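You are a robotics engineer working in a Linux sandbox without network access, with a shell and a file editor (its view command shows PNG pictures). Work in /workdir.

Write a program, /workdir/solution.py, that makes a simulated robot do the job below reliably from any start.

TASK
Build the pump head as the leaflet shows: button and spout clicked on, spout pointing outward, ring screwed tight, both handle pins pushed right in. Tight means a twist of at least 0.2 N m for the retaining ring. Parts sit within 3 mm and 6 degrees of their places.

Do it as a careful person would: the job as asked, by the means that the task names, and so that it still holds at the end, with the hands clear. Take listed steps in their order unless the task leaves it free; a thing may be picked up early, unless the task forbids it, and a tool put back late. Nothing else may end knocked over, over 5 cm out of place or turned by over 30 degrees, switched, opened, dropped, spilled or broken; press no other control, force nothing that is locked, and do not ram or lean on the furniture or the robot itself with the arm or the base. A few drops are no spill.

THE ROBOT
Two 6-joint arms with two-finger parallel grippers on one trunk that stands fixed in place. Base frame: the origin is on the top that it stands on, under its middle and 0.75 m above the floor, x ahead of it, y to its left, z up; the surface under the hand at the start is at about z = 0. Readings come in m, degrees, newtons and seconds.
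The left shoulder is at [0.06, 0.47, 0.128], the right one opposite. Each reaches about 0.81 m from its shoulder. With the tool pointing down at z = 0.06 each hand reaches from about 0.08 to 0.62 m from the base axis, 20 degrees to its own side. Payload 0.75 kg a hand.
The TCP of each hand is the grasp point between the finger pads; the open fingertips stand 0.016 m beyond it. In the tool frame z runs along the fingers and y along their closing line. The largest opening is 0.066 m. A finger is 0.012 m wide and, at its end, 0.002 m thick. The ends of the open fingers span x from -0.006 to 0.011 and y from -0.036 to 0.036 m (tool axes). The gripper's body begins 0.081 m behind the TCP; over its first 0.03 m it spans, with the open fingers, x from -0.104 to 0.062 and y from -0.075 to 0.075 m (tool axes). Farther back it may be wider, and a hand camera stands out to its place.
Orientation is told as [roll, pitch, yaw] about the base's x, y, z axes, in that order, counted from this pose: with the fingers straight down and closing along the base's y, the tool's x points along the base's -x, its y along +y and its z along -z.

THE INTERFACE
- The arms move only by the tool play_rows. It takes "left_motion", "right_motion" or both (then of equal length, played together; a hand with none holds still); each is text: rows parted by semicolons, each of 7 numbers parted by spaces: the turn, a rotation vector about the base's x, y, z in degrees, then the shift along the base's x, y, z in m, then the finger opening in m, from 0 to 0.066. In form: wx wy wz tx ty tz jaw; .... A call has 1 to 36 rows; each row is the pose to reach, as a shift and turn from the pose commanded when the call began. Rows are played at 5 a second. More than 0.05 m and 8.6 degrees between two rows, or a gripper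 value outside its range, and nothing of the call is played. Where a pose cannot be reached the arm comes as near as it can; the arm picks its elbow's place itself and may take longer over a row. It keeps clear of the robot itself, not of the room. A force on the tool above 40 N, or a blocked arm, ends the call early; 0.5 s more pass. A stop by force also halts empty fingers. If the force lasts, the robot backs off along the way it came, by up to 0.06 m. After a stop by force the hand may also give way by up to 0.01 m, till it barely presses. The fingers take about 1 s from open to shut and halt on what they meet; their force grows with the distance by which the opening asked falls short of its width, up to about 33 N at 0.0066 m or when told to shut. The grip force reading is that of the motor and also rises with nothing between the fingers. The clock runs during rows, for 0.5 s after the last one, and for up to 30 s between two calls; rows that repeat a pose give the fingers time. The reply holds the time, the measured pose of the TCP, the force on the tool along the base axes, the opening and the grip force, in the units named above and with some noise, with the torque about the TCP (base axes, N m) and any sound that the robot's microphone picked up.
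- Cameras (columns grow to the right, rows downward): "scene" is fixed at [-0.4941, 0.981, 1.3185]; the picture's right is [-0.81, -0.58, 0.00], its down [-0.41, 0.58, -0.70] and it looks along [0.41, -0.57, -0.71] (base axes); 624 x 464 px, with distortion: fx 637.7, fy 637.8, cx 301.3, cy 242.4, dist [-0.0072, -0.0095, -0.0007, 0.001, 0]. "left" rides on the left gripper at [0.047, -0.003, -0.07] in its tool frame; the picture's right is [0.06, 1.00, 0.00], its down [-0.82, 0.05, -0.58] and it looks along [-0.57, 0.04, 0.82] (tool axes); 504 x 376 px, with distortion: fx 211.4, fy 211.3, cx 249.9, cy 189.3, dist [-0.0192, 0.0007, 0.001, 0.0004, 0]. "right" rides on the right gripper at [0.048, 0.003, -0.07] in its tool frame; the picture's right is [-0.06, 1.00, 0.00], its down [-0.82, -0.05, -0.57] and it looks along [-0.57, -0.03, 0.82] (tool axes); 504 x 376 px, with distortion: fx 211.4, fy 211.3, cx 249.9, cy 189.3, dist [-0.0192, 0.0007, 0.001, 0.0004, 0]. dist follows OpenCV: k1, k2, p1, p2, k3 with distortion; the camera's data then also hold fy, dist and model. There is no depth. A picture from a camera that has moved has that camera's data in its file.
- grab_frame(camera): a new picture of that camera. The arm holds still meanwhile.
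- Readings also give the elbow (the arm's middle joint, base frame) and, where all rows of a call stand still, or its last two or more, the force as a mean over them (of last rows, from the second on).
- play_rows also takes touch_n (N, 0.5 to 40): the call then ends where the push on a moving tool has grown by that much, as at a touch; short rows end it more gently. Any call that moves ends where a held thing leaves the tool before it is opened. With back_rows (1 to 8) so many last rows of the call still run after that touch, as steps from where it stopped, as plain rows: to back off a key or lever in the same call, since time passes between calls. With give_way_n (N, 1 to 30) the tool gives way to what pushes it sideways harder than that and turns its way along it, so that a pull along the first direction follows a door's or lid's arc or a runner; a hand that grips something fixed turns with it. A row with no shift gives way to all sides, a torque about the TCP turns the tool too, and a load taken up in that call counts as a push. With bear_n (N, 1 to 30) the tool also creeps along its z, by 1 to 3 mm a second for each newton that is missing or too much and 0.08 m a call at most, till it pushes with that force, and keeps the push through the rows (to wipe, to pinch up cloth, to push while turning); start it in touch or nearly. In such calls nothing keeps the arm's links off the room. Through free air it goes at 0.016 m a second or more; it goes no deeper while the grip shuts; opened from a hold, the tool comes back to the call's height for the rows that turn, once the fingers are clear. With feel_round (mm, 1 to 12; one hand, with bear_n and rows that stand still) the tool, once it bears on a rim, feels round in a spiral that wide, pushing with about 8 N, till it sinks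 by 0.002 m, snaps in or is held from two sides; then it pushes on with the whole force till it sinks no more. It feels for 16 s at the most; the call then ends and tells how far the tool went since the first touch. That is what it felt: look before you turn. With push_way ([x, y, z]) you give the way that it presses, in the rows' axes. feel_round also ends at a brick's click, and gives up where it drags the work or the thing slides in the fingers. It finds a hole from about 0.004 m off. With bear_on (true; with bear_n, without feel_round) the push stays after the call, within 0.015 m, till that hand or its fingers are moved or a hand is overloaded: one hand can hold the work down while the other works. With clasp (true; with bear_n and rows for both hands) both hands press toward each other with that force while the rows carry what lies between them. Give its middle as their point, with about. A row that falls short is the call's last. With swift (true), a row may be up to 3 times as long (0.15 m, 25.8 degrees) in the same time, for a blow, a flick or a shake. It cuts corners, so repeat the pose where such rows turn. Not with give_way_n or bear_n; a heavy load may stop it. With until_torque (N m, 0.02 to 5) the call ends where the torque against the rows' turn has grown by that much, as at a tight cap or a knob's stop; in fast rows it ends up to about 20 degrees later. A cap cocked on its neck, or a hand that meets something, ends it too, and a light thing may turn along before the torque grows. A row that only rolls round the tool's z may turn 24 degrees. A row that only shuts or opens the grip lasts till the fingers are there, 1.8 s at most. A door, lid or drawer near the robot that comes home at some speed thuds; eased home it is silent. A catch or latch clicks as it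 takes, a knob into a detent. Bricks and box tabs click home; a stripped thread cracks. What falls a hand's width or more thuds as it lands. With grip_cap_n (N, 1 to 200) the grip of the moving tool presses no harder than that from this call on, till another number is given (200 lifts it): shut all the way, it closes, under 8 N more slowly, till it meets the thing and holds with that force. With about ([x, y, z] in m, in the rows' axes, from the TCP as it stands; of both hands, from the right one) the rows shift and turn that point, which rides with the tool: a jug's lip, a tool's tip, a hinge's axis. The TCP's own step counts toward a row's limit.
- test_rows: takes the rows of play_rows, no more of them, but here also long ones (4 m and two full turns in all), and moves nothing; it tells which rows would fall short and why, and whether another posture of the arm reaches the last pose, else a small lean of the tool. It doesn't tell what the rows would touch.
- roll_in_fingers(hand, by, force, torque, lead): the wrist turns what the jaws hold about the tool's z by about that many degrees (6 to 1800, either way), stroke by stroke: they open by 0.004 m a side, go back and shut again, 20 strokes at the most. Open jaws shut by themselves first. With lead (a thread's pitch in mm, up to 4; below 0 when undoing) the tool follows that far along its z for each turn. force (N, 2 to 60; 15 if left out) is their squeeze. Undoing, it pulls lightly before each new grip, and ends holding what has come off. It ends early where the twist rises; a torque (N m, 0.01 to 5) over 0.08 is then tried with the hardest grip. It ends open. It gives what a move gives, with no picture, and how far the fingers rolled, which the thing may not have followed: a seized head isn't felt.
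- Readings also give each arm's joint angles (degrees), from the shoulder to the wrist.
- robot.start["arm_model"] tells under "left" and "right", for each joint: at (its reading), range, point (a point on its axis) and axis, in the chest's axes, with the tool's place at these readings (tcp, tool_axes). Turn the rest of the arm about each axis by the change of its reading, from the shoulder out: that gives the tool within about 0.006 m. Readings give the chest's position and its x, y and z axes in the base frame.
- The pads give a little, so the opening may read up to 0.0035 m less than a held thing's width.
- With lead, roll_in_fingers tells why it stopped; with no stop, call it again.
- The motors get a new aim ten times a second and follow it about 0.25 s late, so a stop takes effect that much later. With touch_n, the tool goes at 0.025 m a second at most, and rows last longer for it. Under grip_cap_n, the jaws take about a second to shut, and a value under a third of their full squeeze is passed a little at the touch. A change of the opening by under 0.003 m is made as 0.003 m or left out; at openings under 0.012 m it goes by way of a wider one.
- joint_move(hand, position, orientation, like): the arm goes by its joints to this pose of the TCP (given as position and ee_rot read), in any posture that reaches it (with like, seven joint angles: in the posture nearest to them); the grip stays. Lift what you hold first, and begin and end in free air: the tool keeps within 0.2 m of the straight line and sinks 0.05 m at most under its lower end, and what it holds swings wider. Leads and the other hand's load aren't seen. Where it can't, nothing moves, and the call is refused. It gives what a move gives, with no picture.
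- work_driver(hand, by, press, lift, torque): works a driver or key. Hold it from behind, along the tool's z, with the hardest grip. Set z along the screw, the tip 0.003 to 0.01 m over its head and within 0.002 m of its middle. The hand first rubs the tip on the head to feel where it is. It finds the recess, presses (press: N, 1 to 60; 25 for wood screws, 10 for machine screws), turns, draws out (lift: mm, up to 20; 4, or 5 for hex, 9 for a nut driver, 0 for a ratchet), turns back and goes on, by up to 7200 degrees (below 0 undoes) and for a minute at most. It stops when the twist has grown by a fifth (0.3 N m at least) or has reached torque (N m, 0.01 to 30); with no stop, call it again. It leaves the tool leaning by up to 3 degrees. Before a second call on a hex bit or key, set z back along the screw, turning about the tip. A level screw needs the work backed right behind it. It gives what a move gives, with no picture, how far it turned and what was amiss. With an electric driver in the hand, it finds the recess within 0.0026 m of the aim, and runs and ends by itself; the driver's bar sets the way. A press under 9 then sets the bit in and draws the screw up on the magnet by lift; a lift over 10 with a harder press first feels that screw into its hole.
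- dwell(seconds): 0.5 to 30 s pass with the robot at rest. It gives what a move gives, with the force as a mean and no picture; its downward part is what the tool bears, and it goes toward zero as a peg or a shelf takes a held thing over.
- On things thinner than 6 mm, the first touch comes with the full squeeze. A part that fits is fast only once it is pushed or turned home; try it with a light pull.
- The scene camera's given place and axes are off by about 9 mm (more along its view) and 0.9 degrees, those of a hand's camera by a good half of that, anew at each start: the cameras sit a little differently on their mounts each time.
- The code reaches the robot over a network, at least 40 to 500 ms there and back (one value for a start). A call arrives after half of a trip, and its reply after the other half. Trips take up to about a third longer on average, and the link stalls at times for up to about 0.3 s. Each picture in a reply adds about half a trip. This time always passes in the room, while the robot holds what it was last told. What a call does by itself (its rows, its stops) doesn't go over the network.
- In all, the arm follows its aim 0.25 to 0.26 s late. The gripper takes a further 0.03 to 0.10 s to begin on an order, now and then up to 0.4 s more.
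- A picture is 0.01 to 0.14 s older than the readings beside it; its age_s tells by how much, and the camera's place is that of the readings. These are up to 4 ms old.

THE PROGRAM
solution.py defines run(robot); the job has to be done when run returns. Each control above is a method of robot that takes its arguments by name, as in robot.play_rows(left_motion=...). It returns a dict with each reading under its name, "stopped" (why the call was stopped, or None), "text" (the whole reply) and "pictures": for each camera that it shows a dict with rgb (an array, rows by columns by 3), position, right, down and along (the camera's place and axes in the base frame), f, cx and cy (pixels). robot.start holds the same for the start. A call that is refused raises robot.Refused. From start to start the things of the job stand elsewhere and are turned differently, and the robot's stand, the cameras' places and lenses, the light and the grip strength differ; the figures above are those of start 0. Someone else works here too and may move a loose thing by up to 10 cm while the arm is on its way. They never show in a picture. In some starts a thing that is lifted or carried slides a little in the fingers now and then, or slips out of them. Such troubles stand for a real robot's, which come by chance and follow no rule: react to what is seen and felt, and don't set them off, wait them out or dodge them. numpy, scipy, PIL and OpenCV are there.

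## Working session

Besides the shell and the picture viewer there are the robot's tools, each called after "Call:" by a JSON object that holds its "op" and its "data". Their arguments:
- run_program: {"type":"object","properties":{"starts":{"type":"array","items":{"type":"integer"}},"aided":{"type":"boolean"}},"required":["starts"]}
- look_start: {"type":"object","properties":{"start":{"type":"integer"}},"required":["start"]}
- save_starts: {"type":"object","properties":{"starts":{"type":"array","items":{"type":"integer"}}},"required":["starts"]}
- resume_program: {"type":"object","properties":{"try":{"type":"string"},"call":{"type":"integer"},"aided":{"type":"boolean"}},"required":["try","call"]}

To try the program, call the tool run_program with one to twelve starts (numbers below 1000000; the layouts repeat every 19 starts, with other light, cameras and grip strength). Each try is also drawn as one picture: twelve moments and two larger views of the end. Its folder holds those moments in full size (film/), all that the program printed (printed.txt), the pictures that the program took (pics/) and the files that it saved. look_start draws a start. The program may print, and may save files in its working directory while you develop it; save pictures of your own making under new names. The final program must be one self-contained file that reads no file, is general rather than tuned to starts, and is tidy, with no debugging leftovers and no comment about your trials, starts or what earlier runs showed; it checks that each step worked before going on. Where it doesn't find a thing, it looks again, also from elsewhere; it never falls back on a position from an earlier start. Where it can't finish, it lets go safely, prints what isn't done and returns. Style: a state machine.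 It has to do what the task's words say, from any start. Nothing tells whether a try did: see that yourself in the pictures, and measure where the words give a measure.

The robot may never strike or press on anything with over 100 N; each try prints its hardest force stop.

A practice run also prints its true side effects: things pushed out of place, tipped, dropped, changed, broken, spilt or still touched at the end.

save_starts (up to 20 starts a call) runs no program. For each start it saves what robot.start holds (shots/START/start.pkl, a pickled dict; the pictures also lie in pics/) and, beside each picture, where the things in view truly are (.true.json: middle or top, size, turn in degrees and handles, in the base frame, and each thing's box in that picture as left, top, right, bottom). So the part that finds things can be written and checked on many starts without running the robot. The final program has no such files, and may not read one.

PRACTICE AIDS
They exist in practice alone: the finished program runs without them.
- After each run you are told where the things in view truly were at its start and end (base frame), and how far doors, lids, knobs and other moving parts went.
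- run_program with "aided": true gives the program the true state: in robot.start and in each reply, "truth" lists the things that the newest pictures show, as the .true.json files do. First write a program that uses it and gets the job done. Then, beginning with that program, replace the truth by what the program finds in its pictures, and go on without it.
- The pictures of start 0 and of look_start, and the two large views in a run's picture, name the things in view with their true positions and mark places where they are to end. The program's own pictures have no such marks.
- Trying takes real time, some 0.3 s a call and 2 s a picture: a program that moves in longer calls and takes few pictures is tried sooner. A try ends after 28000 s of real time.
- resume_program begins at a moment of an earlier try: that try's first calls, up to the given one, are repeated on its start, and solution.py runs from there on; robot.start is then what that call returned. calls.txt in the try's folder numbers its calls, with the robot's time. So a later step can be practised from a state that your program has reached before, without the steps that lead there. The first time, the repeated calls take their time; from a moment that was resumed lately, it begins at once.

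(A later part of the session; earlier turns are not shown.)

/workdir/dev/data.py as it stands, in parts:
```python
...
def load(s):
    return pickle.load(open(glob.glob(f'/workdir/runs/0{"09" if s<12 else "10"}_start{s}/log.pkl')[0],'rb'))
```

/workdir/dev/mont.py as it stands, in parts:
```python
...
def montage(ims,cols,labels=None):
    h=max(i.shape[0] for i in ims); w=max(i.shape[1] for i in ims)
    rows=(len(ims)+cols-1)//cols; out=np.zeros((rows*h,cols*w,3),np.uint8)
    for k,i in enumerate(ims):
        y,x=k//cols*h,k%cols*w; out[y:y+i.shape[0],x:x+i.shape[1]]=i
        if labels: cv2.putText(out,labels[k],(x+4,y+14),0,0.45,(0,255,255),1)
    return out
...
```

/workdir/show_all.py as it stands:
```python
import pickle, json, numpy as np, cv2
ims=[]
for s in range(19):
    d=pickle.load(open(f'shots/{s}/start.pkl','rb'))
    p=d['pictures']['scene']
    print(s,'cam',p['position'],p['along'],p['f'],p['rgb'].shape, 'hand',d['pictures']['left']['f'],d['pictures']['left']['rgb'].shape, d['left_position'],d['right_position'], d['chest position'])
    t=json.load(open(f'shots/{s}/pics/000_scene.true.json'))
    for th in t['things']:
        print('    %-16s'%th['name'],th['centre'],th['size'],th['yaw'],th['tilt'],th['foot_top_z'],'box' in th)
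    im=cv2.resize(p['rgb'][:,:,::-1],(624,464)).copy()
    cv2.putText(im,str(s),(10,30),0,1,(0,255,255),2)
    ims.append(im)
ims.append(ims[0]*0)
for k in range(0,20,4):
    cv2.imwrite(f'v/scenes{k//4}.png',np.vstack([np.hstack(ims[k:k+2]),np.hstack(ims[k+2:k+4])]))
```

```bash
cd /workdir && cat dev/models.py dev/hand.py dev/data.py dev/rob.py dev/kin.py dev/cal.py dev/mont.py solution.py; sed -n '/def draw/,$p' dev/vis.py; cat dev/fing1.py
```

```text
"Parametric models for fitting the dimensions."
from core import *
def G(p): return type('o',(),p)
DIMS={}
def model(**p):
    def reg(f): DIMS[f.__name__]=(lambda q:f(G(q)),p); return f
    return reg
@model(R0=56,H0=27,c0=2,R1=40,H1=44,c1=1.2,R2=26.5,H2=54,Rb=25,Zf=16,Rs=7.7,Zs=19,Rh=4,xt=-75,yt=15,zt0=9,zt1=26,xb=64.5,Rk=11.3,zk=30.5,Rkh=6,xk=75,yk=10,zk0=11,zk1=20,yf=41,xf=9,zf=44,xs0=10.3,xs1=14.5,ys=52,zs=35,zp=34.5,Rp=2.5)
def housing(g):
    body=lathe([(g.R0,0),(g.R0,g.H0-g.c0),(g.R0-g.c0,g.H0),(g.R1,g.H0),(g.R1,g.H1-g.c1),(g.R1-g.c1,g.H1),(g.R2,g.H1),(g.R2,g.H2),(g.Rb,g.H2),(g.Rb,g.Zf),(g.Rs,g.Zf),(g.Rs,g.Zs),(g.Rh,g.Zs),(g.Rh,5)],40)
    ps=[body,lathe([(g.Rk,g.zk1-1),(g.Rk,g.zk),(g.Rkh,g.zk),(g.Rkh,g.zk1+1)],20,(g.xb,0,0)),box(g.xt,-50,-g.yt,g.yt,g.zt0,g.zt1),box(50,g.xk,-g.yk,g.yk,g.zk0,g.zk1)]
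    for s in (1,-1): ps+=[box(-g.xf,g.xf,36*s,g.yf*s,25,g.zf),box(g.xs0,g.xs1,42*s,g.ys*s,25,g.zs),lathe([(g.Rp,g.yf-1),(g.Rp,g.yf+0.05)],12,(0,0,g.zp),turn(EX,-90*s))]
    return Shape(black=ps)
@model(Rs=2.75,Zs=11,Rf=8,Zf=14,Rb=5,H=34)
def valve(g): return Shape(orange=[lathe([(g.Rs,0),(g.Rs,g.Zs),(g.Rf,g.Zs),(g.Rf,g.Zf),(g.Rb,g.Zf),(g.Rb,g.H)],16)])
@model(R=11.8,H=34,Ri=10.2,t=1.6)
def spring(g): return Shape(steel=[hoop([(g.R,0),(g.R,g.H),(g.Ri,g.H),(g.Ri,0)],20)])
@model(R=24,H=40,Rs=5.5,Hs=46)
def bellows(g): return Shape(white=[lathe([(g.R,0),(g.R,g.H),(g.Rs,g.H),(g.Rs,g.Hs)],32)])
@model(Rf=24,Zf=2.5,R0=21,R1=20,H=18)
def button(g): return Shape(red=[lathe([(g.Rf,0),(g.Rf,g.Zf),(g.R0,g.Zf),(g.R1,g.H)],32)])
@model(R=30.3,H=19,c=1,Ri=21.8,Zl=16,Rt=27)
def ring(g): return Shape(grey=[hoop([(g.R,0),(g.R,g.H-g.c),(g.R-g.c,g.H),(g.Ri,g.H),(g.Ri,g.Zl),(g.Rt,g.Zl),(g.Rt,0)],32)])
@model(yo=54,yi=42,xe=10,xo=-76,H=15,r=20,zh=7.5,Rh=2.6,xh=0)
def handle(g):
    w=g.yo-g.yi; y=g.yo-w/2; x=g.xo+w/2
    path=np.vstack([(g.xe,y),arc((x+g.r,y-g.r),g.r,90,180,7),arc((x+g.r,g.r-y),g.r,180,270,7),(g.xe,-y)])
    ps=[sweep(np.c_[path,np.zeros(len(path))],np.array([(-w/2,0),(w/2,0),(w/2,g.H),(-w/2,g.H)]),EZ)]
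    ps+=[lathe([(g.Rh,g.yi-0.05),(g.Rh,g.yo+0.05)],12,(g.xh,0,g.zh),turn(EX,90*s)) for s in (1,-1)]
    return Shape(slate=ps)
@model(Rs=2.3,Rt=1.3,Zt=1.5,Zs=24,Rh=6.5,H=35)
def pin(g): return Shape(steel=[lathe([(g.Rt,0),(g.Rs,g.Zt),(g.Rs,g.Zs+1)],12)],yellow=[lathe([(g.Rh,g.Zs),(g.Rh,g.H)],16)])
@model(Rs=5,Zs=11,Rh=9,H=35,c=2.5,Rt=4.3,zt=27,x1=33,r=13,a0=0,a1=70,L=9)
def spout(g):
    d=lambda a:np.array([np.cos(a*DEG),-np.sin(a*DEG)]); n=lambda a:np.array([np.sin(a*DEG),np.cos(a*DEG)])
    p0=np.array([0,g.zt]); c=p0+d(g.a0)*g.x1-n(g.a0)*g.r
    path=np.array([p0]+[c+n(a)*g.r for a in np.linspace(g.a0,g.a1,6)]+[c+n(g.a1)*g.r+d(g.a1)*g.L])
    return Shape(black=[lathe([(g.Rs,0),(g.Rs,g.Zs),(g.Rh,g.Zs),(g.Rh,g.H-g.c),(g.Rh-0.3*g.c,g.H-0.3*g.c),(g.Rh-g.c,g.H)],16)],steel=[sweep(np.insert(path,1,0,1),circle(g.Rt,12),EY)])
@model(X=70,Y=110,H=8,xa=-35,yv=-75,Rv=7,Hv=18,Rvh=3.3,ysp=-10,Rsp=9,Hsp=16,xc=-9,yc=65,Rc=11,Hc=20,Rch=5.5,xr=-35,yr=65,wr=4.5,lr=6,Hr=28,xp=35,y1=-64,dy=75,ya=-3,yb=11,wa=2.5,gi=3,go=8,Hp=19)
def tray(g):
    ps=[lathe([(g.Rv,7),(g.Rv,g.Hv),(g.Rvh,g.Hv),(g.Rvh,9)],16,(g.xa,g.yv,0)),lathe([(g.Rsp,7),(g.Rsp,g.Hsp)],16,(g.xa,g.ysp,0)),lathe([(g.Rc,7),(g.Rc,g.Hc),(g.Rch,g.Hc),(g.Rch,9)],20,(g.xc,g.yc,0)),box(g.xr-g.wr,g.xr+g.wr,g.yr-g.lr,g.yr+g.lr,7,g.Hr)]
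    ps+=[box(g.xp+s*g.gi,g.xp+s*g.go,y+k-g.wa,y+k+g.wa,7,g.Hp) for y in (g.y1,g.y1+g.dy) for k in (g.ya,g.yb) for s in (1,-1)]
    return Shape(grey=[box(-g.X,g.X,-g.Y,g.Y,0,g.H)],white=ps)
from vis import *
def finger(sg):
    rings=[]
    for z,b in ((16,0),(-37,0),(-41,3.2),(-47,6),(-53,7),(-60,5),(-80,0)):
        d=16-z; xf=-1.9-0.36*min(d,72); xn=7.9+0.2*min(d,72)+b; yo=2.0+0.43*min(d,60)
        r=np.array([(xf,0.1*d,z),(xn,0.12*d,z),(xn,yo,z),(xf,yo,z)])*[1,sg,1]; rings.append(r[::sg])
    return Shape(skin(rings[::-1]))
FINGERS=[(finger(1),1),(finger(-1),-1)]
def finger_sights(view,cam,tool,w,weight=0):
    return [Sight(view,cam,s,tool,T(p=[0,sg*w/2,0]),weight) for s,sg in FINGERS]
def finger_pick(s): return (s.trust==1)*((s.P[:,2]>-0.032)|(s.P[:,0]<-0.01)&(abs(s.P[:,1])<0.009)&(s.P[:,2]>-0.05))
def calibrate(views,X):
    cam=Node(X); ss=[s for v,w in views for s in finger_sights(v,cam,WORLD,w,1)]
    sh=grid((13,1),(13,1),(13,1.5))*MM; sc=0
    for s in ss:
        M=s.pose(); e,t,c=outline(s.view,s.shape,M,spacing=6); s.P,D=points(s.shape,e,t); s.trust=c*1.0; k=finger_pick(s)>0
        sc=sc+support(s.view,apply(M,s.P[k]),D[k]@M[:3,:3].T,sh,2)
    cam.M=cam.M@T(p=-sh[sc.argmax()])
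    adjust(ss,[tie(cam,WORLD,X,[5,5,5,0.35,0.35,0.35])],(5,3,2),finger_pick)
    return cam.M,np.mean([s.score for s in ss])
import glob,pickle
def load(s):
    return pickle.load(open(glob.glob(f'/workdir/runs/0{"09" if s<12 else "10"}_start{s}/log.pkl')[0],'rb'))
import numpy as np, pickle, cv2
from kin import *
class Rob:
    def __init__(s,robot):
        s.r=robot; s.last=robot.start; s.cmd={h:readT(robot.start,h) for h in SIDE}; s.jaw={h:0.066 for h in SIDE}; s.log=[]
        s.X={}
        for h in SIDE:
            s.X[h]=inv(readT(robot.start,h))@camT(robot.start['pictures'][h]) if h in robot.start['pictures'] else None
    def pose(s,h): return readT(s.last,h)
    def q(s,h): return readq(s.last,h)
    def jm(s,h,M,like=None):
        kw={} if like is None else dict(like=q7(like))
        s.last=s.r.joint_move(hand=h,position=[float(x) for x in M[:3,3]],orientation=[float(x) for x in to_rpy(M[:3,:3])],**kw)
        s.cmd[h]=M.copy(); s.rec('jm',h); return s.last
    def rec(s,kind,h,**k):
        s.log.append(dict(kind=kind,hand=h,cmd={a:b.copy() for a,b in s.cmd.items()},read={a:b for a,b in s.last.items() if a not in('pictures','text')},**k))
    def rows(s,h,poses,jaw=None,**kw):
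        C=s.cmd[h]; txt=[]
        if jaw is None: jaw=s.jaw[h]
        jaws=np.broadcast_to(jaw,len(poses))
        for M,j in zip(poses,jaws):
            w=np.degrees(Rot.from_matrix(M[:3,:3]@C[:3,:3].T).as_rotvec()); t=M[:3,3]-C[:3,3]
            txt.append(' '.join('%.4f'%x for x in w)+' '+' '.join('%.6f'%x for x in t)+' %.4f'%j)
        s.last=s.r.play_rows(**{h+'_motion':';'.join(txt)},**kw)
        s.cmd[h]=poses[-1].copy(); s.jaw[h]=float(jaws[-1]); s.rec('rows',h); return s.last
    def line(s,h,M,step=0.03,ang=7,hold=0,jaw=None,**kw):
        C=s.cmd[h]; w=Rot.from_matrix(M[:3,:3]@C[:3,:3].T).as_rotvec(); t=M[:3,3]-C[:3,3]
        n=max(1,int(np.ceil(max(np.linalg.norm(t)/step,np.degrees(np.linalg.norm(w))/ang))))
        P=[T(rv(w*k/n)@C[:3,:3],C[:3,3]+t*k/n) for k in range(1,n+1)]+[M]*hold
        for k in range(0,len(P),36): r=s.rows(h,P[k:k+36],jaw,**kw)
        return r
    def snap(s,h,name=None):
        r=s.r.grab_frame(camera=h); p=r['pictures'][h]
        s.rec('pic',h,pic=p,name=name,truth=r.get('truth'))
        if name: cv2.imwrite(f'x_{name}.png',p['rgb'][:,:,::-1])
        return p
    def save(s): pickle.dump(s.log,open('log.pkl','wb'))
def camT(p):
    R=np.array([p['right'],p['down'],p['along']]).T; u,_,v=np.linalg.svd(R)
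    return T(u@v,p['position'])
def down(p,yaw=0,pitch=0,roll=0):
    "tool pointing down, turned by yaw about the vertical, then leaning"
    return T(Rz(np.radians(yaw))@Ry(np.radians(pitch))@Rx(np.radians(roll))@R0,p)
def lookat(X,P,D,yaw,tilt):
    "tool pose whose camera looks at P from distance D; camera axis tilt from the vertical, heading yaw"
    R=Rz(np.radians(yaw))@Ry(np.radians(35.1-tilt))@R0
    a=R@X[:3,2]; c=np.asarray(P)-a*D
    return T(R,c-R@X[:3,3])
def thing(truth,name): return [t for t in truth if t['name']==name]
def views(b,h,P,specs,name,zsafe=0.16):
    for k,(yaw,tilt,D) in enumerate(specs):
        M=lookat(b.X[h],P,D,yaw,tilt); M[2,3]+=0.008
        q=ik(h,M,b.q(h))
        if q is None or q[2]<np.radians(10): print('no ik',name,k); continue
        U=M.copy(); U[2,3]=max(M[2,3],0.13)
        qu=ik(h,U,q)
        try:
            if qu is None: U=M; qu=q
            b.jm(h,U,qu)
            b.line(h,M,hold=1); b.snap(h,f'{name}{k:02d}')
            if U is not M: b.line(h,U)
        except b.r.Refused as e: print(name,k,str(e)[:100])
def polar(h,a,r,z,turn=0,lean=0):
    s=SIDE[h]; az=-s*np.radians(a)
    return T(Rz(az)@Ry(-np.radians(lean))@Rz(s*np.radians(turn))@R0,np.array([0.06,0.47*s,z])+r*np.array([np.cos(az),np.sin(az),0]))
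def jgo(b,h,M,swift=True,hold=1):
    q0=ik(h,b.cmd[h],b.q(h)); q1=ik(h,M,q0); k=1.8 if swift else 1
    for n in range(1,80):
        P=[fk(h,q0+(q1-q0)*i/n) for i in range(n+1)]
        if all(np.linalg.norm(A[:3,3]-B[:3,3])<0.045*k and np.linalg.norm(logr(A[:3,:3].T@B[:3,:3]))<np.radians(8.3)*k for A,B in zip(P,P[1:])): break
    P=P[1:]+[M]*hold
    for i in range(0,len(P),36): r=b.rows(h,P[i:i+36],**(dict(swift=True) if swift else {}))
    if r['stopped']: print(h,r['stopped'])
    b.log[-1]['q0']=q0; b.log[-1]['q1']=q1
    return r
def rowtext(C,poses,jaw=0.066):
    return ';'.join(' '.join('%.4f'%x for x in np.degrees(logr(M[:3,:3]@C[:3,:3].T)))+' '+' '.join('%.6f'%x for x in M[:3,3]-C[:3,3])+' %.4f'%jaw for M in poses)
import numpy as np, pickle
from scipy.spatial.transform import Rotation as Rot
R0=np.diag([-1.,1.,-1.])
import cv2
def rv(v): return cv2.Rodrigues(np.array(v,float))[0]
def logr(R):
    v=np.array([R[2,1]-R[1,2],R[0,2]-R[2,0],R[1,0]-R[0,1]])/2; s=np.linalg.norm(v); c=(np.trace(R)-1)/2
    if c<-0.99: return Rot.from_matrix(R).as_rotvec()
    return v*(np.arctan2(s,c)/s if s>1e-12 else 1)
def Rx(a): return rv([a,0,0])
def Ry(a): return rv([0,a,0])
def Rz(a): return rv([0,0,a])
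def from_rpy(rpy): return Rot.from_euler('xyz',rpy,degrees=True).as_matrix()@R0
def to_rpy(R): return Rot.from_matrix(R@R0.T).as_euler('xyz',degrees=True)
def T(R=np.eye(3),p=(0,0,0)):
    M=np.eye(4); M[:3,:3]=R; M[:3,3]=p; return M
def inv(M): return T(M[:3,:3].T,-M[:3,:3].T@M[:3,3])
UP=0.3059; UPA=np.radians(11.23); FORE=0.3; HAND=0.1997
LO=np.radians([-175,-104,2,-175,-105,-175]); HI=np.radians([175,70,178,175,126,175])
SIDE={'left':1,'right':-1}
def fk(hand,q,full=False):
    s=SIDE[hand]; b=np.array([0.06,0.47*s,0.128])
    R1=Rz(-s*q[0]); e=b+R1@Ry(q[1]+UPA)@[0,0,UP]
    R3=R1@Ry(q[1]+q[2]); w=e+R3@[0,0,FORE]
    R=R3@Rz(-s*q[3])@Ry(q[4])@Rz(-s*q[5])
    M=T(R,w+R[:,2]*HAND)
    return (M,e,w) if full else M
def ik(hand,M,near=None):
    s=SIDE[hand]; b=np.array([0.06,0.47*s,0.128])
    w=M[:3,3]-M[:3,2]*HAND-b
    az=np.arctan2(w[1],w[0]); r=np.hypot(w[0],w[1]); d=np.hypot(r,w[2])
    c=(d*d-UP*UP-FORE*FORE)/(2*UP*FORE)
    if abs(c)>1: return None
    g=np.arccos(c); a=np.arctan2(r,w[2])-np.arctan2(FORE*np.sin(g),UP+FORE*c)
    q=np.array([-s*az,a-UPA,g+UPA,0,0,0])
    W=(Rz(az)@Ry(q[1]+q[2])).T@M[:3,:3]
    out=[]
    for sg in (1,-1):
        q=q.copy(); q[4]=sg*np.arccos(np.clip(W[2,2],-1,1))
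        q[3]=-s*np.arctan2(sg*W[1,2],sg*W[0,2]); q[5]=-s*np.arctan2(sg*W[2,1],-sg*W[2,0])
        if np.all(q>=LO) and np.all(q<=HI): out.append(q)
    if not out: return None
    if near is None: return out[0]
    return min(out,key=lambda q:np.abs(q-near).sum())
def readq(r,h):
    j=np.radians(r[h+'_joint angles']); return j[[0,1,3,4,5,6]]
def readT(r,h): return T(from_rpy(r[h+'_ee_rot']),r[h+'_position'])
def q7(q): return [float(x) for x in np.degrees([q[0],q[1],0,q[2],q[3],q[4],q[5]])]
if __name__=='__main__':
    np.set_printoptions(precision=4,suppress=True)
    for s in (0,7,9,13):
        d=pickle.load(open(f'/workdir/shots/{s}/start.pkl','rb'))
        for h in SIDE:
            a=d['arm_model'][h]; q=np.radians(a['at'])[[0,1,3,4,5,6]]
            M=fk(h,q); print(h,M[:3,3]-a['tcp']-[0,0,0.128],np.abs(M[:3,:3].T-a['tool_axes']).max(),np.degrees(ik(h,M)-q), a['point'][1])
            p=d['pictures'][h]; C=T(np.array([p['right'],p['down'],p['along']]).T,p['position']); X=inv(M)@C
            print('   cam in tool',X[:3,3],X[:3,2],X[:3,0],p['f'],p['cx'],p['cy'],p['dist'])
    for h,j,pos,rot in (('left',[53.6, 17.1, 75.7, -20.1, 75.4, 56.5],[0.4019, 0.118, 0.1992],[2.0, -23.1, -0.6]),):
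        M=fk(h,np.radians(j)); print(M[:3,3]-pos,to_rpy(M[:3,:3])-rot)
def jac(h,q):
    M=fk(h,q); J=np.zeros((6,6))
    for j in range(6):
        N=fk(h,q+np.eye(6)[j]*1e-6); J[:,j]=np.r_[N[:3,3]-M[:3,3],logr(N[:3,:3]@M[:3,:3].T)]/1e-6
    return J
from vis import *
class Dims:
    "fits the numbers of a shape along with the poses"
    def __init__(s,build,p,free,sig=1.5):
        s.build,s.p,s.free,s.p0,s.sig=build,dict(p),list(free),dict(p),sig; s.shapes=build(s.p)
    def __call__(s,live,H,g):
        N=len(g); K=len(s.free); HH=np.zeros((N+K,N+K)); HH[:N,:N]=H; gg=np.r_[g,np.zeros(K)]
        dV=[[ (b.V-a.V)/0.01 for a,b in zip(s.shapes,s.build({**s.p,k:s.p[k]+0.01}))] for k in s.free]
        for o in live:
            if o.shape not in s.shapes: continue
            i=s.shapes.index(o.shape); E=o.shape.E[o.e]; G=o.G@(o.node.M@o.offset)[:3,:3]
            J=np.stack([np.sum(G*(d[i][E[:,0]]*(1-o.t[:,None])+d[i][E[:,1]]*o.t[:,None]),1) for d in dV],1)
            HH[N:,N:]+=J.T@(J*o.w[:,None]); X=o.J.T@(J*o.w[:,None]); HH[:N,N:]+=X; HH[N:,:N]+=X.T; gg[N:]+=J.T@(o.w*o.r)
        HH[N:,N:]+=np.eye(K)/s.sig**2; gg[N:]+=np.array([s.p0[k]-s.p[k] for k in s.free])/s.sig**2
        x=np.linalg.solve(HH,gg); s.sd=np.sqrt(np.diag(np.linalg.inv(HH))[N:])
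        for k,d in zip(s.free,x[N:]): s.p[k]+=d
        for a,b in zip(s.shapes,s.build(s.p)): a.V=b.V; a.N=b.N
        for o in live: o.P=points(o.shape,o.e,o.t)[0]
        return x[:N]
    def show(s): print(', '.join(f'{k}={s.p[k]:.2f}({d:.2f})' for k,d in zip(s.free,s.sd)))
import sys,cv2,numpy as np,glob
def montage(ims,cols,labels=None):
    h=max(i.shape[0] for i in ims); w=max(i.shape[1] for i in ims)
    rows=(len(ims)+cols-1)//cols; out=np.zeros((rows*h,cols*w,3),np.uint8)
    for k,i in enumerate(ims):
        y,x=k//cols*h,k%cols*w; out[y:y+i.shape[0],x:x+i.shape[1]]=i
        if labels: cv2.putText(out,labels[k],(x+4,y+14),0,0.45,(0,255,255),1)
    return out
def gamma(im,g): return (255*(im/255.)**g).astype(np.uint8)
import sys,time; sys.path.insert(0,'/workdir/dev')
from rob import *
np.set_printoptions(precision=2,suppress=True,linewidth=220)
def run(robot):
    b=Rob(robot)
    park=lambda h:polar(h,5,0.24,0.24)
    for h in SIDE: b.jm(h,park(h),ik(h,park(h)))
    h='left'
    def go(Q,tag,**k):
        b.rows(h,[fk(h,q) for q in Q]); b.log[-1].update(tag=tag,Q=np.array(Q),**k); return ik(h,b.pose(h),b.q(h))
    d=np.radians([2,3.5,-3,2,2,2])
    M=polar(h,63,0.48,0.14); jgo(b,h,M,False); q=ik(h,M,b.q(h))
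    for i in range(6):
        go([q+d*0.5,q+d,q+d],'away'); print(np.degrees(go([q+d*k for k in (0.75,0.5,0.25,0,0)],'edge')-q))
    c=q.copy()
    for j,st in ((0,0.04),(4,0.06),(3,0.06),(2,0.08),(1,0.08)):
        out=[]
        for k in range(22):
            c[j]-=np.sign(d[j])*np.radians(st); out.append(go([c.copy()],'step',j=j))
        out=np.degrees(np.array(out)-out[0]); print(j+1,st,out[:,j],'others',np.abs(out).max(0))
    b.save()
def draw(view,items,z=2,g=0.5,others=()):
    im=cv2.resize((255*(view.rgb[:,:,::-1]/255.)**g).astype(np.uint8),None,fx=z,fy=z,interpolation=cv2.INTER_CUBIC)
    tr=[apply(M,s.V)[s.F] for s,M in items]
    for i,(s,M) in enumerate(items):
        e,t,c=outline(view,s,M,tr[:i]+tr[i+1:]+list(others),2.5)
        uv=(view.project(apply(M,points(s,e,t)[0]))+0.5)*z-0.5
        for p,cc in zip(uv,c): cv2.circle(im,(int(round(p[0]*8)),int(round(p[1]*8))),6,(0,0,255) if cc else (0,255,255),-1,cv2.LINE_AA,3)
    return im

class Node:
    "a rigid pose that an adjustment may change"
    size=6; step=staticmethod(nudge)
    def __init__(s,M,free=True): s.M=M.copy(); s.free=free
class Numbers(Node):
    step=staticmethod(np.add)
    def __init__(s,values): s.M=np.array(values,float); s.free=True; s.size=len(s.M)
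class Sight:
    "a shape (placed by offset on node) as seen in a view taken from the camera node"
    def __init__(s,view,cam,shape,node,offset=np.eye(4),weight=1.0):
        s.view,s.cam,s.shape,s.node,s.offset,s.weight=view,cam,shape,node,offset,weight; s.score=0; s.count=0
    def pose(s): return inv(s.cam.M)@s.node.M@s.offset
def tie(a,b,M,sigma):
    "prior: node a stands at pose M in the frame of node b; sigma in mm and degrees, along and about b's axes"
    W=1/(np.asarray(sigma,float)*np.repeat([MM,np.pi/180],3))
    return (a,b),lambda:W*gap(inv(b.M)@a.M,M)
WORLD=Node(np.eye(4),False)
def adjust(sights,ties=(),reaches=(8,4,2),pick=None,extra=None):
    nodes=[]
    for n in [n for s in sights for n in (s.cam,s.node)]+[n for t in ties for n in t[0]]:
        if n.free and n not in nodes: nodes.append(n)
    ends=np.cumsum([n.size for n in nodes]); col={n:slice(e-n.size,e) for n,e in zip(nodes,ends)}; N=ends[-1]
    for reach in reaches:
        live=[s for s in sights if s.weight>0]
        for s in sights: s.tris=apply(s.pose(),s.shape.V)[s.shape.F]
        for s in live:
            s.e,s.t,contour=outline(s.view,s.shape,s.pose(),[o.tris for o in sights if o.view is s.view and o is not s])
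            s.P,D=points(s.shape,s.e,s.t); s.trust=np.where(contour,1,0.4)
            if pick: s.trust=s.trust*pick(s)
            s.count=len(s.P)
            if s.count:
                M=s.pose(); s.uv,s.n=normals(s.view,apply(M,s.P),D@M[:3,:3].T); s.off,s.q=peaks(s.view,s.uv,s.n,reach)
        live=[s for s in live if s.count]
        for width in np.maximum(reach*np.array([0.6,0.4,0.3,0.2,0.2]),0.5):
            H=np.eye(N)*1e-3; g=np.zeros(N)
            for s in live:
                P=apply(s.pose(),s.P); now=np.sum((s.view.project(P)-s.uv)*s.n,1)
                d=s.off-now[:,None]; like=s.q/(1+(d/width)**2); k=like.argmax(1); i=np.arange(len(k))
                s.r=d[i,k]; s.w=s.weight*s.trust*like[i,k]/(1+(s.r/width)**2)/(1+width*width)
                s.fit=s.q[i,k]*np.exp(-0.5*(s.r/0.8)**2)
                s.score=float(np.sum(s.fit*s.trust)/max(s.trust.sum(),1))
                nf=s.n*s.view.f; G=(np.c_[nf,-np.sum(nf*P[:,:2],1)/P[:,2]]/P[:,2:])@s.cam.M[:3,:3].T; s.G=G
                X=apply(s.cam.M,P); J=np.zeros((len(P),N))
                for n,sign in ((s.node,1),(s.cam,-1)):
                    if n.free: J[:,col[n]]+=sign*np.c_[G,np.cross(X-n.M[:3,3],G)]
                s.J=J; H+=J.T@(J*s.w[:,None]); g+=J.T@(s.w*s.r)
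            for ns,res in ties:
                r=res(); J=np.zeros((len(r),N))
                for n in ns:
                    if not n.free: continue
                    M=n.M
                    for i in range(n.size):
                        n.M=n.step(M,np.eye(n.size)[i]*1e-6); J[:,col[n].start+i]=(res()-r)/1e-6
                    n.M=M
                H+=J.T@J; g-=J.T@r
            step=np.linalg.solve(H,g) if extra is None else extra(live,H,g)
            for n in nodes: n.M=n.step(n.M,step[col[n]])
    C=np.linalg.inv(H)
    for n in nodes: n.cov=C[col[n],col[n]]
def field(view,blur):
    "edge direction (as a doubled angle) times edge strength, spread over blur pixels"
    if not hasattr(view,'fields'): view.fields={}
    if blur not in view.fields:
        xx,yy,xy=(view.gx**2).sum(2),(view.gy**2).sum(2),(view.gx*view.gy).sum(2)
        F=np.dstack([xx-yy,2*xy])/(xx+yy+(0.12+3*view.noise)**2)[...,None]
        view.fields[blur]=cv2.GaussianBlur(F.astype(np.float32),(0,0),blur)*(1+0.5*blur)
    return view.fields[blur]
def support(view,P,D,shifts,blur):
    "mean edge evidence under camera-frame points P (running along D) for each camera-frame shift"
    uv,n=normals(view,P,D); at=view.project(P[None]+shifts[:,None]).astype(np.float32)
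    F=cv2.remap(field(view,blur),at,None,cv2.INTER_LINEAR)
    return (F[...,0]*(n[:,0]**2-n[:,1]**2)+F[...,1]*2*n[:,0]*n[:,1]).mean(1)
def grid(*spans):
    return np.stack(np.meshgrid(*[np.arange(-int(r/s),int(r/s)+1)*s for r,s in spans],indexing='ij'),-1).reshape(-1,len(spans))
import sys,time; sys.path.insert(0,'/workdir/dev')
from rob import *; from cal import *; from mont import *
np.set_printoptions(precision=2,suppress=True,linewidth=200)
P=dict(xf=-2.0,xn=7.4,sf=-0.37,sn=0.17,yi=0,si=0.1,yo=1.2,so=0.45,yi2=0,si2=0.125,kink=-36,bulge=7)
def build(p):
    out=[]
    for sg in (1,-1):
        rings=[]
        for z,b in ((16,0),(p['kink'],0),(p['kink']-4,0.55),(p['kink']-10,0.95),(p['kink']-16,1),(p['kink']-23,0.6),(-80,0.0)):
            d=16-z; xf=p['xf']+p['sf']*min(d,72); xn=p['xn']+p['sn']*min(d,72)+b*p['bulge']; yo=p['yo']+p['so']*d
            r=[(xf,p['yi']+p['si']*d,z),(xn,p['yi']+(p['si']+0.02)*d,z),(xn,yo,z),(xf,yo,z)]
            r=np.array(r)*[1,sg,1]; rings.append(r if sg>0 else r[::-1])
        out.append(Shape(skin(rings[::-1])))
    return out
D=Dims(build,P,['xf','xn','sf','sn','yi','si','yo','so',],3)
XN={'left':T(np.array([[0.0609,0.9981,0],[-0.8157,0.0498,-0.5763],[-0.575,0.035,0.8174]]).T,[0.047,-0.003,-0.07]),
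    'right':T(np.array([[-0.0609,0.9981,0],[-0.8157,-0.0498,-0.5763],[-0.575,-0.035,0.8174]]).T,[0.0475,0.003,-0.07])}
sights=[];ties=[];cams=[]
def add(pic,r,h,cam=None):
    v=View(pic); X=inv(readT(r,h))@v.read
    if cam is None:
        cam=Node(X); ties.append(tie(cam,WORLD,X,[3,3,3,0.3,0.3,0.3])); cams.append((h,cam,X))
    w=r[h+'_gripper_width']
    for s,sg in zip(D.shapes,(1,-1)): sights.append(Sight(v,cam,s,WORLD,T(p=[0,sg*w/2,0])))
    return cam
for run in ('007_start2','007_start21'):
    cam=None
    for e in pickle.load(open(f'/workdir/runs/{run}/log.pkl','rb')):
        if e.get('name','') in('fin66','fin50','fin35','fin20','fin10'): cam=add(e['pic'],e['read'],'left',cam)
for s in range(19):
    d=pickle.load(open(f'/workdir/shots/{s}/start.pkl','rb'))
    for h in SIDE: add(d['pictures'][h],d,h)
pick=lambda s:(s.trust==1)*((s.P[:,2]>-0.032)|(s.P[:,0]<-0.01)&(abs(s.P[:,1])<0.008)&(s.P[:,2]>-0.05))
t=time.time()

def coarse(ss):
    Ps=[];Ds=[]
    for s in ss:
        M=s.pose(); e,t,c=outline(s.view,s.shape,M,spacing=5); s.P,Dd=points(s.shape,e,t); s.trust=c*1.0; k=pick(s)>0
        Ps.append(apply(M,s.P[k])); Ds.append(Dd[k]@M[:3,:3].T)
    sh=grid((9,1),(9,1),(9,1.5))*MM; sc=support(ss[0].view,np.vstack(Ps),np.vstack(Ds),sh,2)
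    cam=ss[0].cam; cam.M=cam.M@T(p=-sh[sc.argmax()])
for i in (0,10): coarse(sights[i:i+2])
adjust(sights[:20],ties[:2],(10,10,5,5,3,3),pick,D); D.show()
for i in range(2,len(ties)): coarse(sights[20+2*i-4:20+2*i-2]); adjust(sights[20+2*i-4:20+2*i-2],ties[i:i+1],(5,3),pick)
adjust(sights,ties,(5,3,3,2),pick,D); D.show(); print(time.time()-t)
G=np.array([gap(c.M,X)*np.repeat([1000,57.3],3) for h,c,X in cams]); print(G[:12]); print(G.mean(0),G.std(0)); print(np.array([s.score for s in sights]))
ims=[draw(sights[i].view,[(s.shape,s.pose()) for s in sights[i:i+2]],1.5) for i in (0,4,8,22)]
cv2.imwrite('/workdir/v/a.png',montage(ims,2))
```

```bash
cd /workdir && python3 show_all.py | head -80; ls v; ls start0/pics shots/0 shots/0/pics
```

```text
0 cam [-0.4941  0.981   1.3185] [ 0.4074 -0.5711 -0.7127] 637.7 (464, 624, 3) hand 211.4 (376, 504, 3) [0.3324, 0.1229, 0.2232] [0.3637, -0.2064, 0.2236] [0.0001, -0.0001, 0.128]
    pump housing     [0.306, 0.055, 0.027] [0.112, 0.151, 0.054] 120.0 0 [0.0, 0.054] True
    air valve        [0.263, 0.2, 0.025] [0.016, 0.016, 0.034] -98.0 0 [0.008, 0.042] True
    pump spring      [0.101, -0.021, 0.017] [0.024, 0.023, 0.034] 37.0 0 [0.0, 0.034] True
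    pump bellows     [0.163, -0.34, 0.023] [0.048, 0.048, 0.046] 129.0 0 [0.0, 0.046] True
    carrying handle  [0.314, -0.136, 0.008] [0.108, 0.086, 0.015] 21.0 0 [0.0, 0.015] True
    handle pin       [0.316, 0.246, 0.016] [0.013, 0.013, 0.035] 93.0 91 [0.01, 0.023] False
    handle pin       [0.316, 0.171, 0.016] [0.013, 0.013, 0.035] 93.0 91 [0.01, 0.023] False
    pump button      [0.065, -0.188, 0.009] [0.048, 0.048, 0.018] 158.0 0 [0.0, 0.018] True
    retaining ring   [0.267, -0.351, 0.01] [0.061, 0.061, 0.019] 32.0 0 [0.0, 0.019] True
    pouring spout    [0.282, 0.349, 0.012] [0.018, 0.06, 0.035] 70.0 90 [-0.001, 0.025] True
    leaflet          [0.558, 0.028, 0.133] [0.42, 0.193, 0.265] -95.0 0 [0.0, 0.265] True
1 cam [-0.0064  0.7725  0.3209] [ 0.3957 -0.8774 -0.2714] 637.7 (464, 624, 3) hand 211.4 (376, 504, 3) [0.3043, 0.1824, 0.2834] [0.3455, -0.0784, 0.2222] [0.0001, -0.0, 0.1282]
    pump housing     [0.363, 0.033, 0.027] [0.112, 0.151, 0.054] 8.0 0 [0.0, 0.054] True
    air valve        [0.46, 0.136, 0.017] [0.016, 0.016, 0.034] 148.0 0 [0.0, 0.034] True
    pump spring      [0.472, 0.187, 0.017] [0.024, 0.023, 0.034] -45.0 0 [0.0, 0.034] True
    pump bellows     [0.179, -0.298, 0.023] [0.048, 0.048, 0.046] -104.0 0 [0.0, 0.046] True
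    carrying handle  [0.375, -0.138, 0.008] [0.108, 0.086, 0.015] 86.0 0 [0.0, 0.015] True
    handle pin       [0.366, 0.296, 0.016] [0.013, 0.013, 0.035] 93.0 91 [0.01, 0.023] True
    handle pin       [0.366, 0.221, 0.016] [0.013, 0.013, 0.035] 93.0 91 [0.01, 0.023] True
    pump button      [0.155, -0.181, 0.009] [0.048, 0.048, 0.018] -115.0 0 [0.0, 0.018] True
    retaining ring   [0.258, -0.139, 0.01] [0.061, 0.061, 0.019] -103.0 0 [0.0, 0.019] True
    pouring spout    [0.291, 0.333, 0.015] [0.018, 0.06, 0.035] -24.0 90 [0.004, 0.027] True
    leaflet          [0.624, 0.007, 0.133] [0.42, 0.193, 0.265] -93.0 0 [0.0, 0.265] True
2 cam [ 0.046  -0.0514  1.0291] [ 0.2652  0.0564 -0.9625] 637.7 (464, 624, 3) hand 211.4 (376, 504, 3) [0.343, 0.0899, 0.2227] [0.3142, -0.1633, 0.2242] [0.0001, 0.0001, 0.128]
    pump housing     [0.272, 0.025, 0.027] [0.112, 0.151, 0.054] 107.0 0 [0.0, 0.054] True
    air valve        [0.453, -0.009, 0.017] [0.016, 0.016, 0.034] 157.0 0 [0.0, 0.034] True
    pump spring      [0.405, -0.001, 0.017] [0.024, 0.023, 0.034] -123.0 0 [0.0, 0.034] True
    pump bellows     [0.451, -0.103, 0.023] [0.048, 0.048, 0.046] -85.0 0 [0.0, 0.046] True
    carrying handle  [0.326, -0.176, 0.008] [0.108, 0.086, 0.015] -87.0 0 [0.0, 0.015] True
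    handle pin       [0.366, 0.246, 0.016] [0.013, 0.013, 0.035] 93.0 91 [0.01, 0.023] True
    handle pin       [0.366, 0.171, 0.016] [0.013, 0.013, 0.035] 93.0 91 [0.01, 0.023] True
    pump button      [0.125, -0.08, 0.009] [0.048, 0.048, 0.018] 162.0 0 [0.0, 0.018] True
    retaining ring   [0.301, -0.355, 0.01] [0.061, 0.061, 0.019] 133.0 0 [0.0, 0.019] True
    pouring spout    [0.316, 0.365, 0.007] [0.018, 0.06, 0.035] -5.0 90 [-0.004, 0.019] True
    leaflet          [0.611, 0.04, 0.133] [0.42, 0.193, 0.265] -90.0 0 [0.0, 0.265] True
3 cam [-0.2091  0.2084  1.3616] [ 0.3169 -0.1478 -0.9369] 637.7 (464, 624, 3) hand 211.4 (376, 504, 3) [0.3631, 0.2084, 0.224] [0.3228, -0.1459, 0.2234] [0.0, -0.0, 0.1281]
    pump housing     [0.169, 0.063, 0.027] [0.112, 0.151, 0.054] 122.0 0 [0.0, 0.054] True
    air valve        [0.341, 0.024, 0.017] [0.016, 0.016, 0.034] -144.0 0 [0.0, 0.034] True
    pump spring      [0.37, 0.257, 0.017] [0.024, 0.023, 0.034] -140.0 0 [0.0, 0.034] True
    pump bellows     [0.254, -0.103, 0.023] [0.048, 0.048, 0.046] 100.0 0 [0.0, 0.046] True
    carrying handle  [0.379, -0.249, 0.008] [0.108, 0.086, 0.015] -139.0 0 [0.0, 0.015] True
    handle pin       [0.266, 0.296, 0.016] [0.013, 0.013, 0.035] 93.0 91 [0.01, 0.023] True
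    handle pin       [0.266, 0.221, 0.016] [0.013, 0.013, 0.035] 93.0 91 [0.01, 0.023] True
    pump button      [0.091, -0.08, 0.009] [0.048, 0.048, 0.018] -75.0 0 [0.0, 0.018] True
    retaining ring   [0.122, -0.277, 0.01] [0.061, 0.061, 0.019] 13.0 0 [0.0, 0.019] True
    pouring spout    [0.224, 0.348, 0.024] [0.018, 0.06, 0.035] -101.0 4 [0.005, 0.044] True
    leaflet          [0.527, 0.06, 0.133] [0.42, 0.193, 0.265] -89.0 0 [0.0, 0.265] True
4 cam [-0.1838  1.0481  0.4786] [ 0.3899 -0.8646 -0.317 ] 637.7 (464, 624, 3) hand 211.4 (376, 504, 3) [0.3298, 0.1297, 0.2728] [0.3163, -0.1602, 0.2239] [-0.0, -0.0, 0.1279]
    pump housing     [0.251, 0.019, 0.027] [0.112, 0.151, 0.054] -162.0 0 [0.0, 0.054] True
    air valve        [0.448, 0.151, 0.017] [0.016, 0.016, 0.034] 93.0 0 [0.0, 0.034] True
    pump spring      [0.443, 0.255, 0.017] [0.024, 0.023, 0.034] -100.0 0 [0.0, 0.034] True
    pump bellows     [0.189, -0.279, 0.023] [0.048, 0.048, 0.046] 105.0 0 [0.0, 0.046] True
    carrying handle  [0.376, -0.186, 0.008] [0.108, 0.086, 0.015] 180.0 0 [0.0, 0.015] True
    handle pin       [0.366, 0.246, 0.016] [0.013, 0.013, 0.035] 93.0 91 [0.01, 0.023] True
    handle pin       [0.366, 0.171, 0.016] [0.013, 0.013, 0.035] 93.0 91 [0.01, 0.023] True
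    pump button      [0.148, -0.152, 0.009] [0.048, 0.048, 0.018] 45.0 0 [0.0, 0.018] True
    retaining ring   [0.289, -0.298, 0.01] [0.061, 0.061, 0.019] 61.0 0 [0.0, 0.019] True
    pouring spout    [0.224, 0.321, 0.007] [0.018, 0.06, 0.035] 3.0 90 [-0.004, 0.019] True
    leaflet          [0.607, -0.027, 0.133] [0.42, 0.193, 0.265] -93.0 0 [0.0, 0.265] True
5 cam [-0.0516 -0.0516  1.3141] [ 0.2835  0.0742 -0.9561] 637.7 (464, 624, 3) hand 211.4 (376, 504, 3) [0.3233, 0.1457, 0.224] [0.3119, -0.1686, 0.2882] [0.0, 0.0003, 0.1279]
    pump housing     [0.292, 0.025, 0.027] [0.112, 0.151, 0.054] -88.0 0 [0.0, 0.054] True
    air valve        [0.31, 0.197, 0.025] [0.016, 0.016, 0.034] 168.0 0 [0.008, 0.042] True
    pump spring      [0.461, 0.116, 0.017] [0.024, 0.023, 0.034] -16.0 0 [0.0, 0.034] True
    pump bellows     [0.088, -0.059, 0.023] [0.048, 0.048, 0.046] -172.0 0 [0.0, 0.046] True
    carrying handle  [0.437, -0.142, 0.008] [0.108, 0.086, 0.015] -163.0 0 [0.0, 0.015] True
    handle pin       [0.366, 0.296, 0.016] [0.013, 0.013, 0.035] 93.0 91 [0.01, 0.023] True
    handle pin       [0.366, 0.221, 0.016] [0.013, 0.013, 0.035] 93.0 91 [0.01, 0.023] True
    pump button      [0.291, -0.125, 0.009] [0.048, 0.048, 0.018] 19.0 0 [0.0, 0.018] True
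    retaining ring   [0.286, -0.253, 0.01] [0.061, 0.061, 0.019] -111.0 0 [0.0, 0.019] True
    pouring spout    [0.325, 0.393, 0.012] [0.018, 0.06, 0.035] 41.0 80 [-0.003, 0.027] True
    leaflet          [0.613, 0.156, 0.133] [0.42, 0.193, 0.265] -85.0 0 [0.0, 0.265] True
6 cam [-0.1075 -0.4947  0.8703] [ 0.4258  0.4972 -0.756 ] 594.9 (464, 624, 3) hand 211.4 (376, 504, 3) [0.3237, 0.1442, 0.223] [0.3255, -0.1398, 0.2236] [-0.0, 0.0, 0.1281]
    pump housing     [0.376, 0.036, 0.027] [0.112, 0.151, 0.054] -5.0 0 [0.0, 0.054] True
    air valve        [0.111, 0.112, 0.017] [0.016, 0.016, 0.034] -156.0 0 [0.0, 0.034] True
    pump spring      [0.3, 0.281, 0.025] [0.024, 0.023, 0.034] 97.0 0 [0.008, 0.042] True
    pump bellows     [0.164, 0.023, 0.023] [0.048, 0.048, 0.046] 50.0 0 [0.0, 0.046] True
    carrying handle  [0.376, -0.203, 0.008] [0.108, 0.086, 0.015] -15.0 0 [0.0, 0.015] False
    handle pin       [0.366, 0.246, 0.016] [0.013, 0.013, 0.035] 93.0 91 [0.01, 0.023] True
    handle pin       [0.366, 0.171, 0.016] [0.013, 0.013, 0.035] 93.0 91 [0.01, 0.023] True
a.png
b.png
c.png
scenes0.png
scenes1.png
scenes2.png
scenes3.png
scenes4.png
shots/0:
pics
start.pkl

shots/0/pics:
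000_left.json
000_left.png
000_left.true.json
000_right.json
000_right.png
000_right.true.json
000_scene.json
000_scene.png
000_scene.true.json

start0/pics:
000_left.json
000_left.png
000_right.json
000_right.png
000_scene.json
000_scene.pngTraceback (most recent call last):
  File "/workdir/show_all.py", line 9, in <module>
    print('    %-16s'%th['name'],th['centre'],th['size'],th['yaw'],th['tilt'],th['foot_top_z'],'box' in th)
    ~~~~~^^^^^^^^^^^^^^^^^^^^^^^^^^^^^^^^^^^^^^^^^^^^^^^^^^^^^^^^^^^^^^^^^^^^^^^^^^^^^^^^^^^^^^^^^^^^^^^^^^
BrokenPipeError: [Errno 32] Broken pipe
```

View /workdir/start0/pics/000_scene.png

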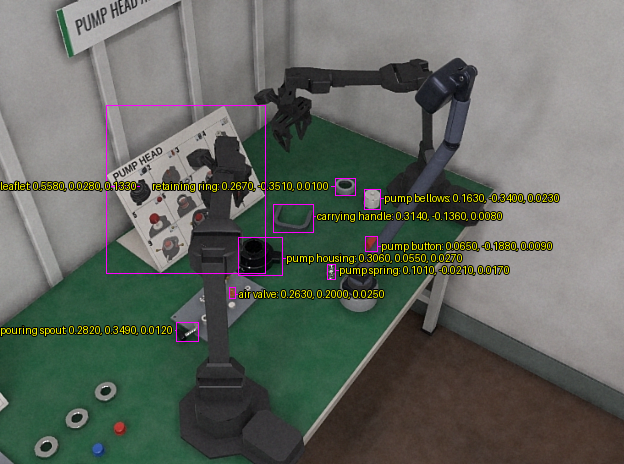

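```bash
cd /workdir/dev && cat > m1.py <<'E'
import sys; from data import *; from mont import *
s=int(sys.argv[1]); L=[e for e in load(s) if e['kind']=='pic' and (e['name'].startswith('survey') or e['name']=='start')]
ims=[cv2.resize(e['pic']['rgb'][:,:,::-1],None,fx=0.75,fy=0.75,interpolation=cv2.INTER_AREA) for e in L]
cv2.imwrite('/workdir/v/a.png',montage(ims,4,[e['hand']+' '+e['name'] for e in L]))
print([ (e['hand'][0],e['name']) for e in load(s) if e['kind']=='pic'])
E
python3 m1.py 3
```

```text
[('l', 'start'), ('r', 'start'), ('l', 'survey0'), ('l', 'survey1'), ('l', 'survey2'), ('l', 'survey3'), ('l', 'survey4'), ('l', 'survey5'), ('l', 'survey6'), ('r', 'survey0'), ('r', 'survey1'), ('r', 'survey2'), ('r', 'survey3'), ('r', 'survey4'), ('r', 'survey5'), ('r', 'survey6'), ('l', 'pump housing0'), ('l', 'pump housing2'), ('l', 'pump housing3'), ('l', 'handle pin0'), ('l', 'handle pin1'), ('l', 'pouring spout0'), ('l', 'pouring spout1'), ('l', 'air valve0'), ('l', 'pump spring0'), ('r', 'pump housing2'), ('r', 'pump housing4'), ('r', 'pump button1')]
```

View /workdir/v/a.png

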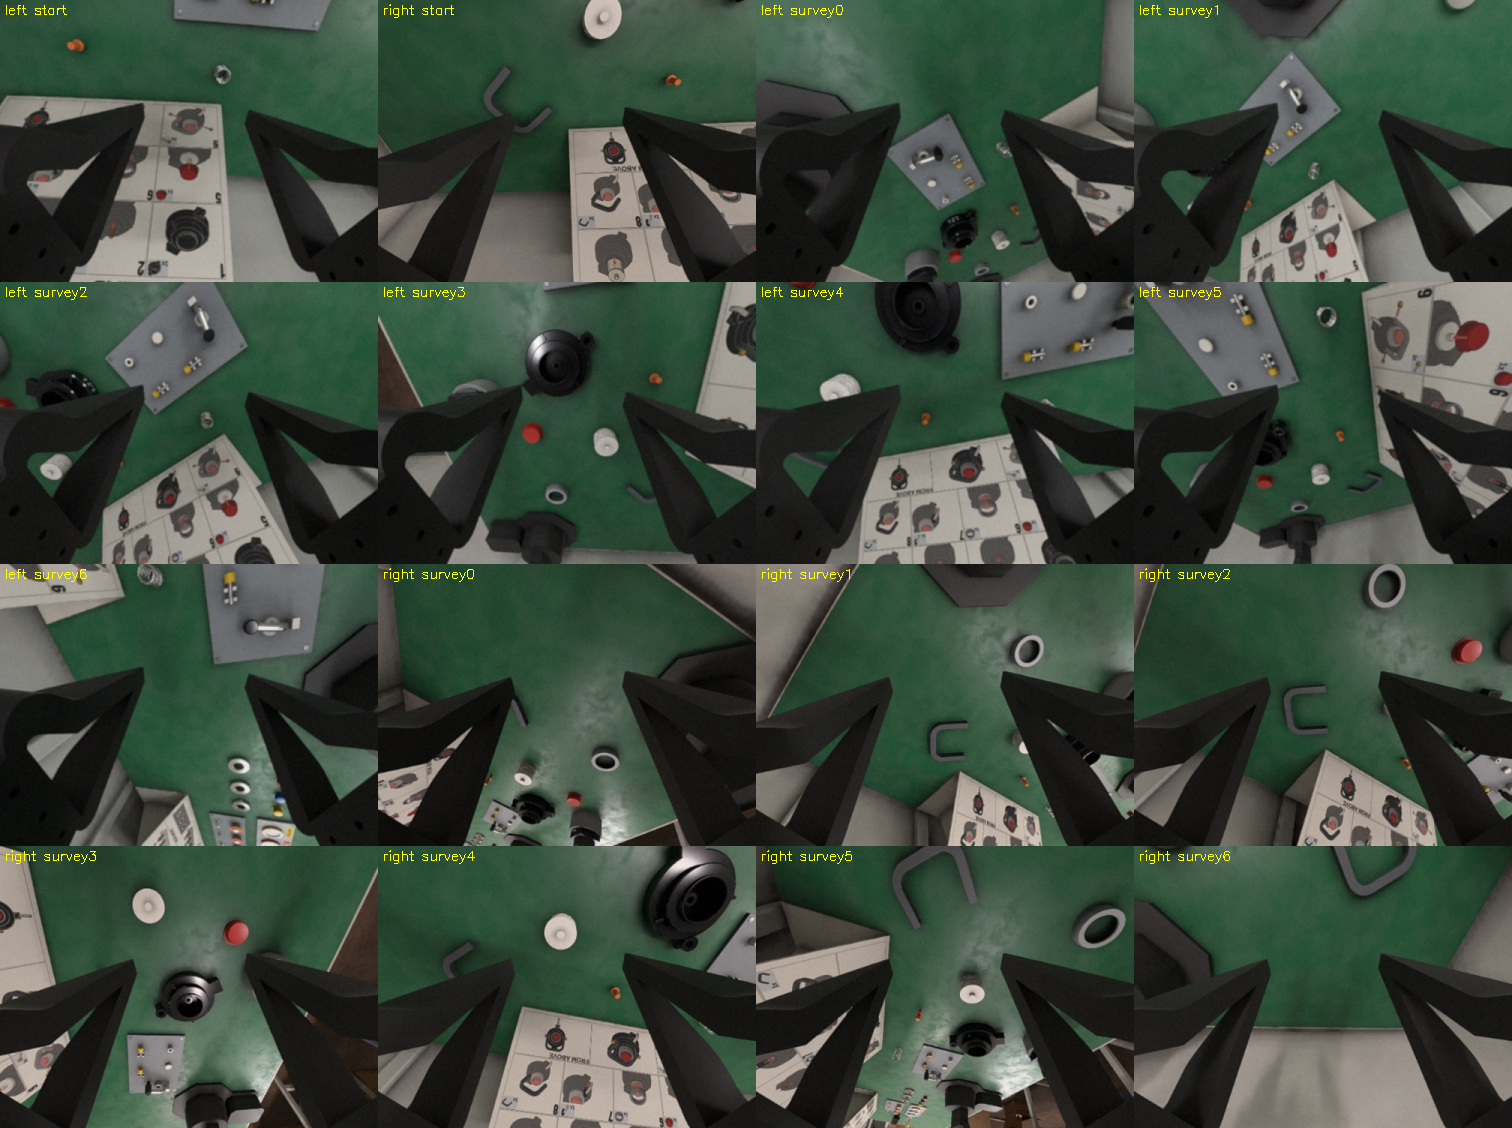

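```bash
cd /workdir/dev && cat > m2.py <<'E'
import sys; from data import *; from mont import *
ims=[];lab=[]
for s in range(19):
    L=[e for e in load(s) if e['kind']=='pic' and e['name']=='survey3']
    e=L[s%2]
    ims.append(cv2.resize(e['pic']['rgb'][:,:,::-1],None,fx=0.6,fy=0.6,interpolation=cv2.INTER_AREA)); lab.append(str(s))
    rgb=cv2.GaussianBlur(e['pic']['rgb'].astype(np.float32),(0,0),1.0)
    g=np.log(rgb+6); gr=g[...,1]-0.65*g[...,0]-0.35*g[...,2]
    t=np.median(gr[gr>0.25]); 
    print(s,'table',np.median(rgb[gr>0.25],0).round(),round(float(t),2),'bright',np.median(rgb[(rgb.min(2)>np.percentile(rgb.min(2),97))],0).round())
    if s in (0,3,4,7,9,10): ims.append(cv2.resize(cv2.applyColorMap(np.clip(128+gr*250,0,255).astype(np.uint8),cv2.COLORMAP_TURBO),None,fx=0.6,fy=0.6,interpolation=cv2.INTER_AREA)); lab.append('g')
cv2.imwrite('/workdir/v/a.png',montage(ims,5,lab))
E
python3 m2.py
```

```text
0 table [45. 80. 58.] 0.4 bright [183. 176. 170.]
1 table [ 67. 118.  86.] 0.41 bright [163. 188. 175.]
2 table [40. 76. 56.] 0.44 bright [142. 141. 142.]
3 table [47. 81. 57.] 0.4 bright [185. 177. 167.]
4 table [36. 68. 49.] 0.44 bright [137. 135. 130.]
5 table [52. 94. 67.] 0.43 bright [183. 192. 180.]
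6 table [46. 80. 58.] 0.43 bright [166. 159. 153.]
7 table [51. 95. 70.] 0.42 bright [147. 164. 158.]
8 table [49. 91. 68.] 0.45 bright [210. 207. 205.]
9 table [46. 85. 62.] 0.43 bright [185. 180. 175.]
10 table [44. 85. 64.] 0.46 bright [163. 167. 169.]
11 table [46. 89. 70.] 0.43 bright [172. 181. 185.]
12 table [44. 81. 59.] 0.44 bright [160. 158. 153.]
13 table [54. 95. 69.] 0.42 bright [183. 180. 172.]
14 table [39. 78. 57.] 0.46 bright [138. 142. 139.]
15 table [50. 88. 68.] 0.4 bright [182. 181. 179.]
16 table [43. 77. 53.] 0.44 bright [164. 158. 149.]
17 table [48. 83. 59.] 0.42 bright [179. 173. 161.]
18 table [42. 80. 58.] 0.45 bright [153. 157. 154.]
```

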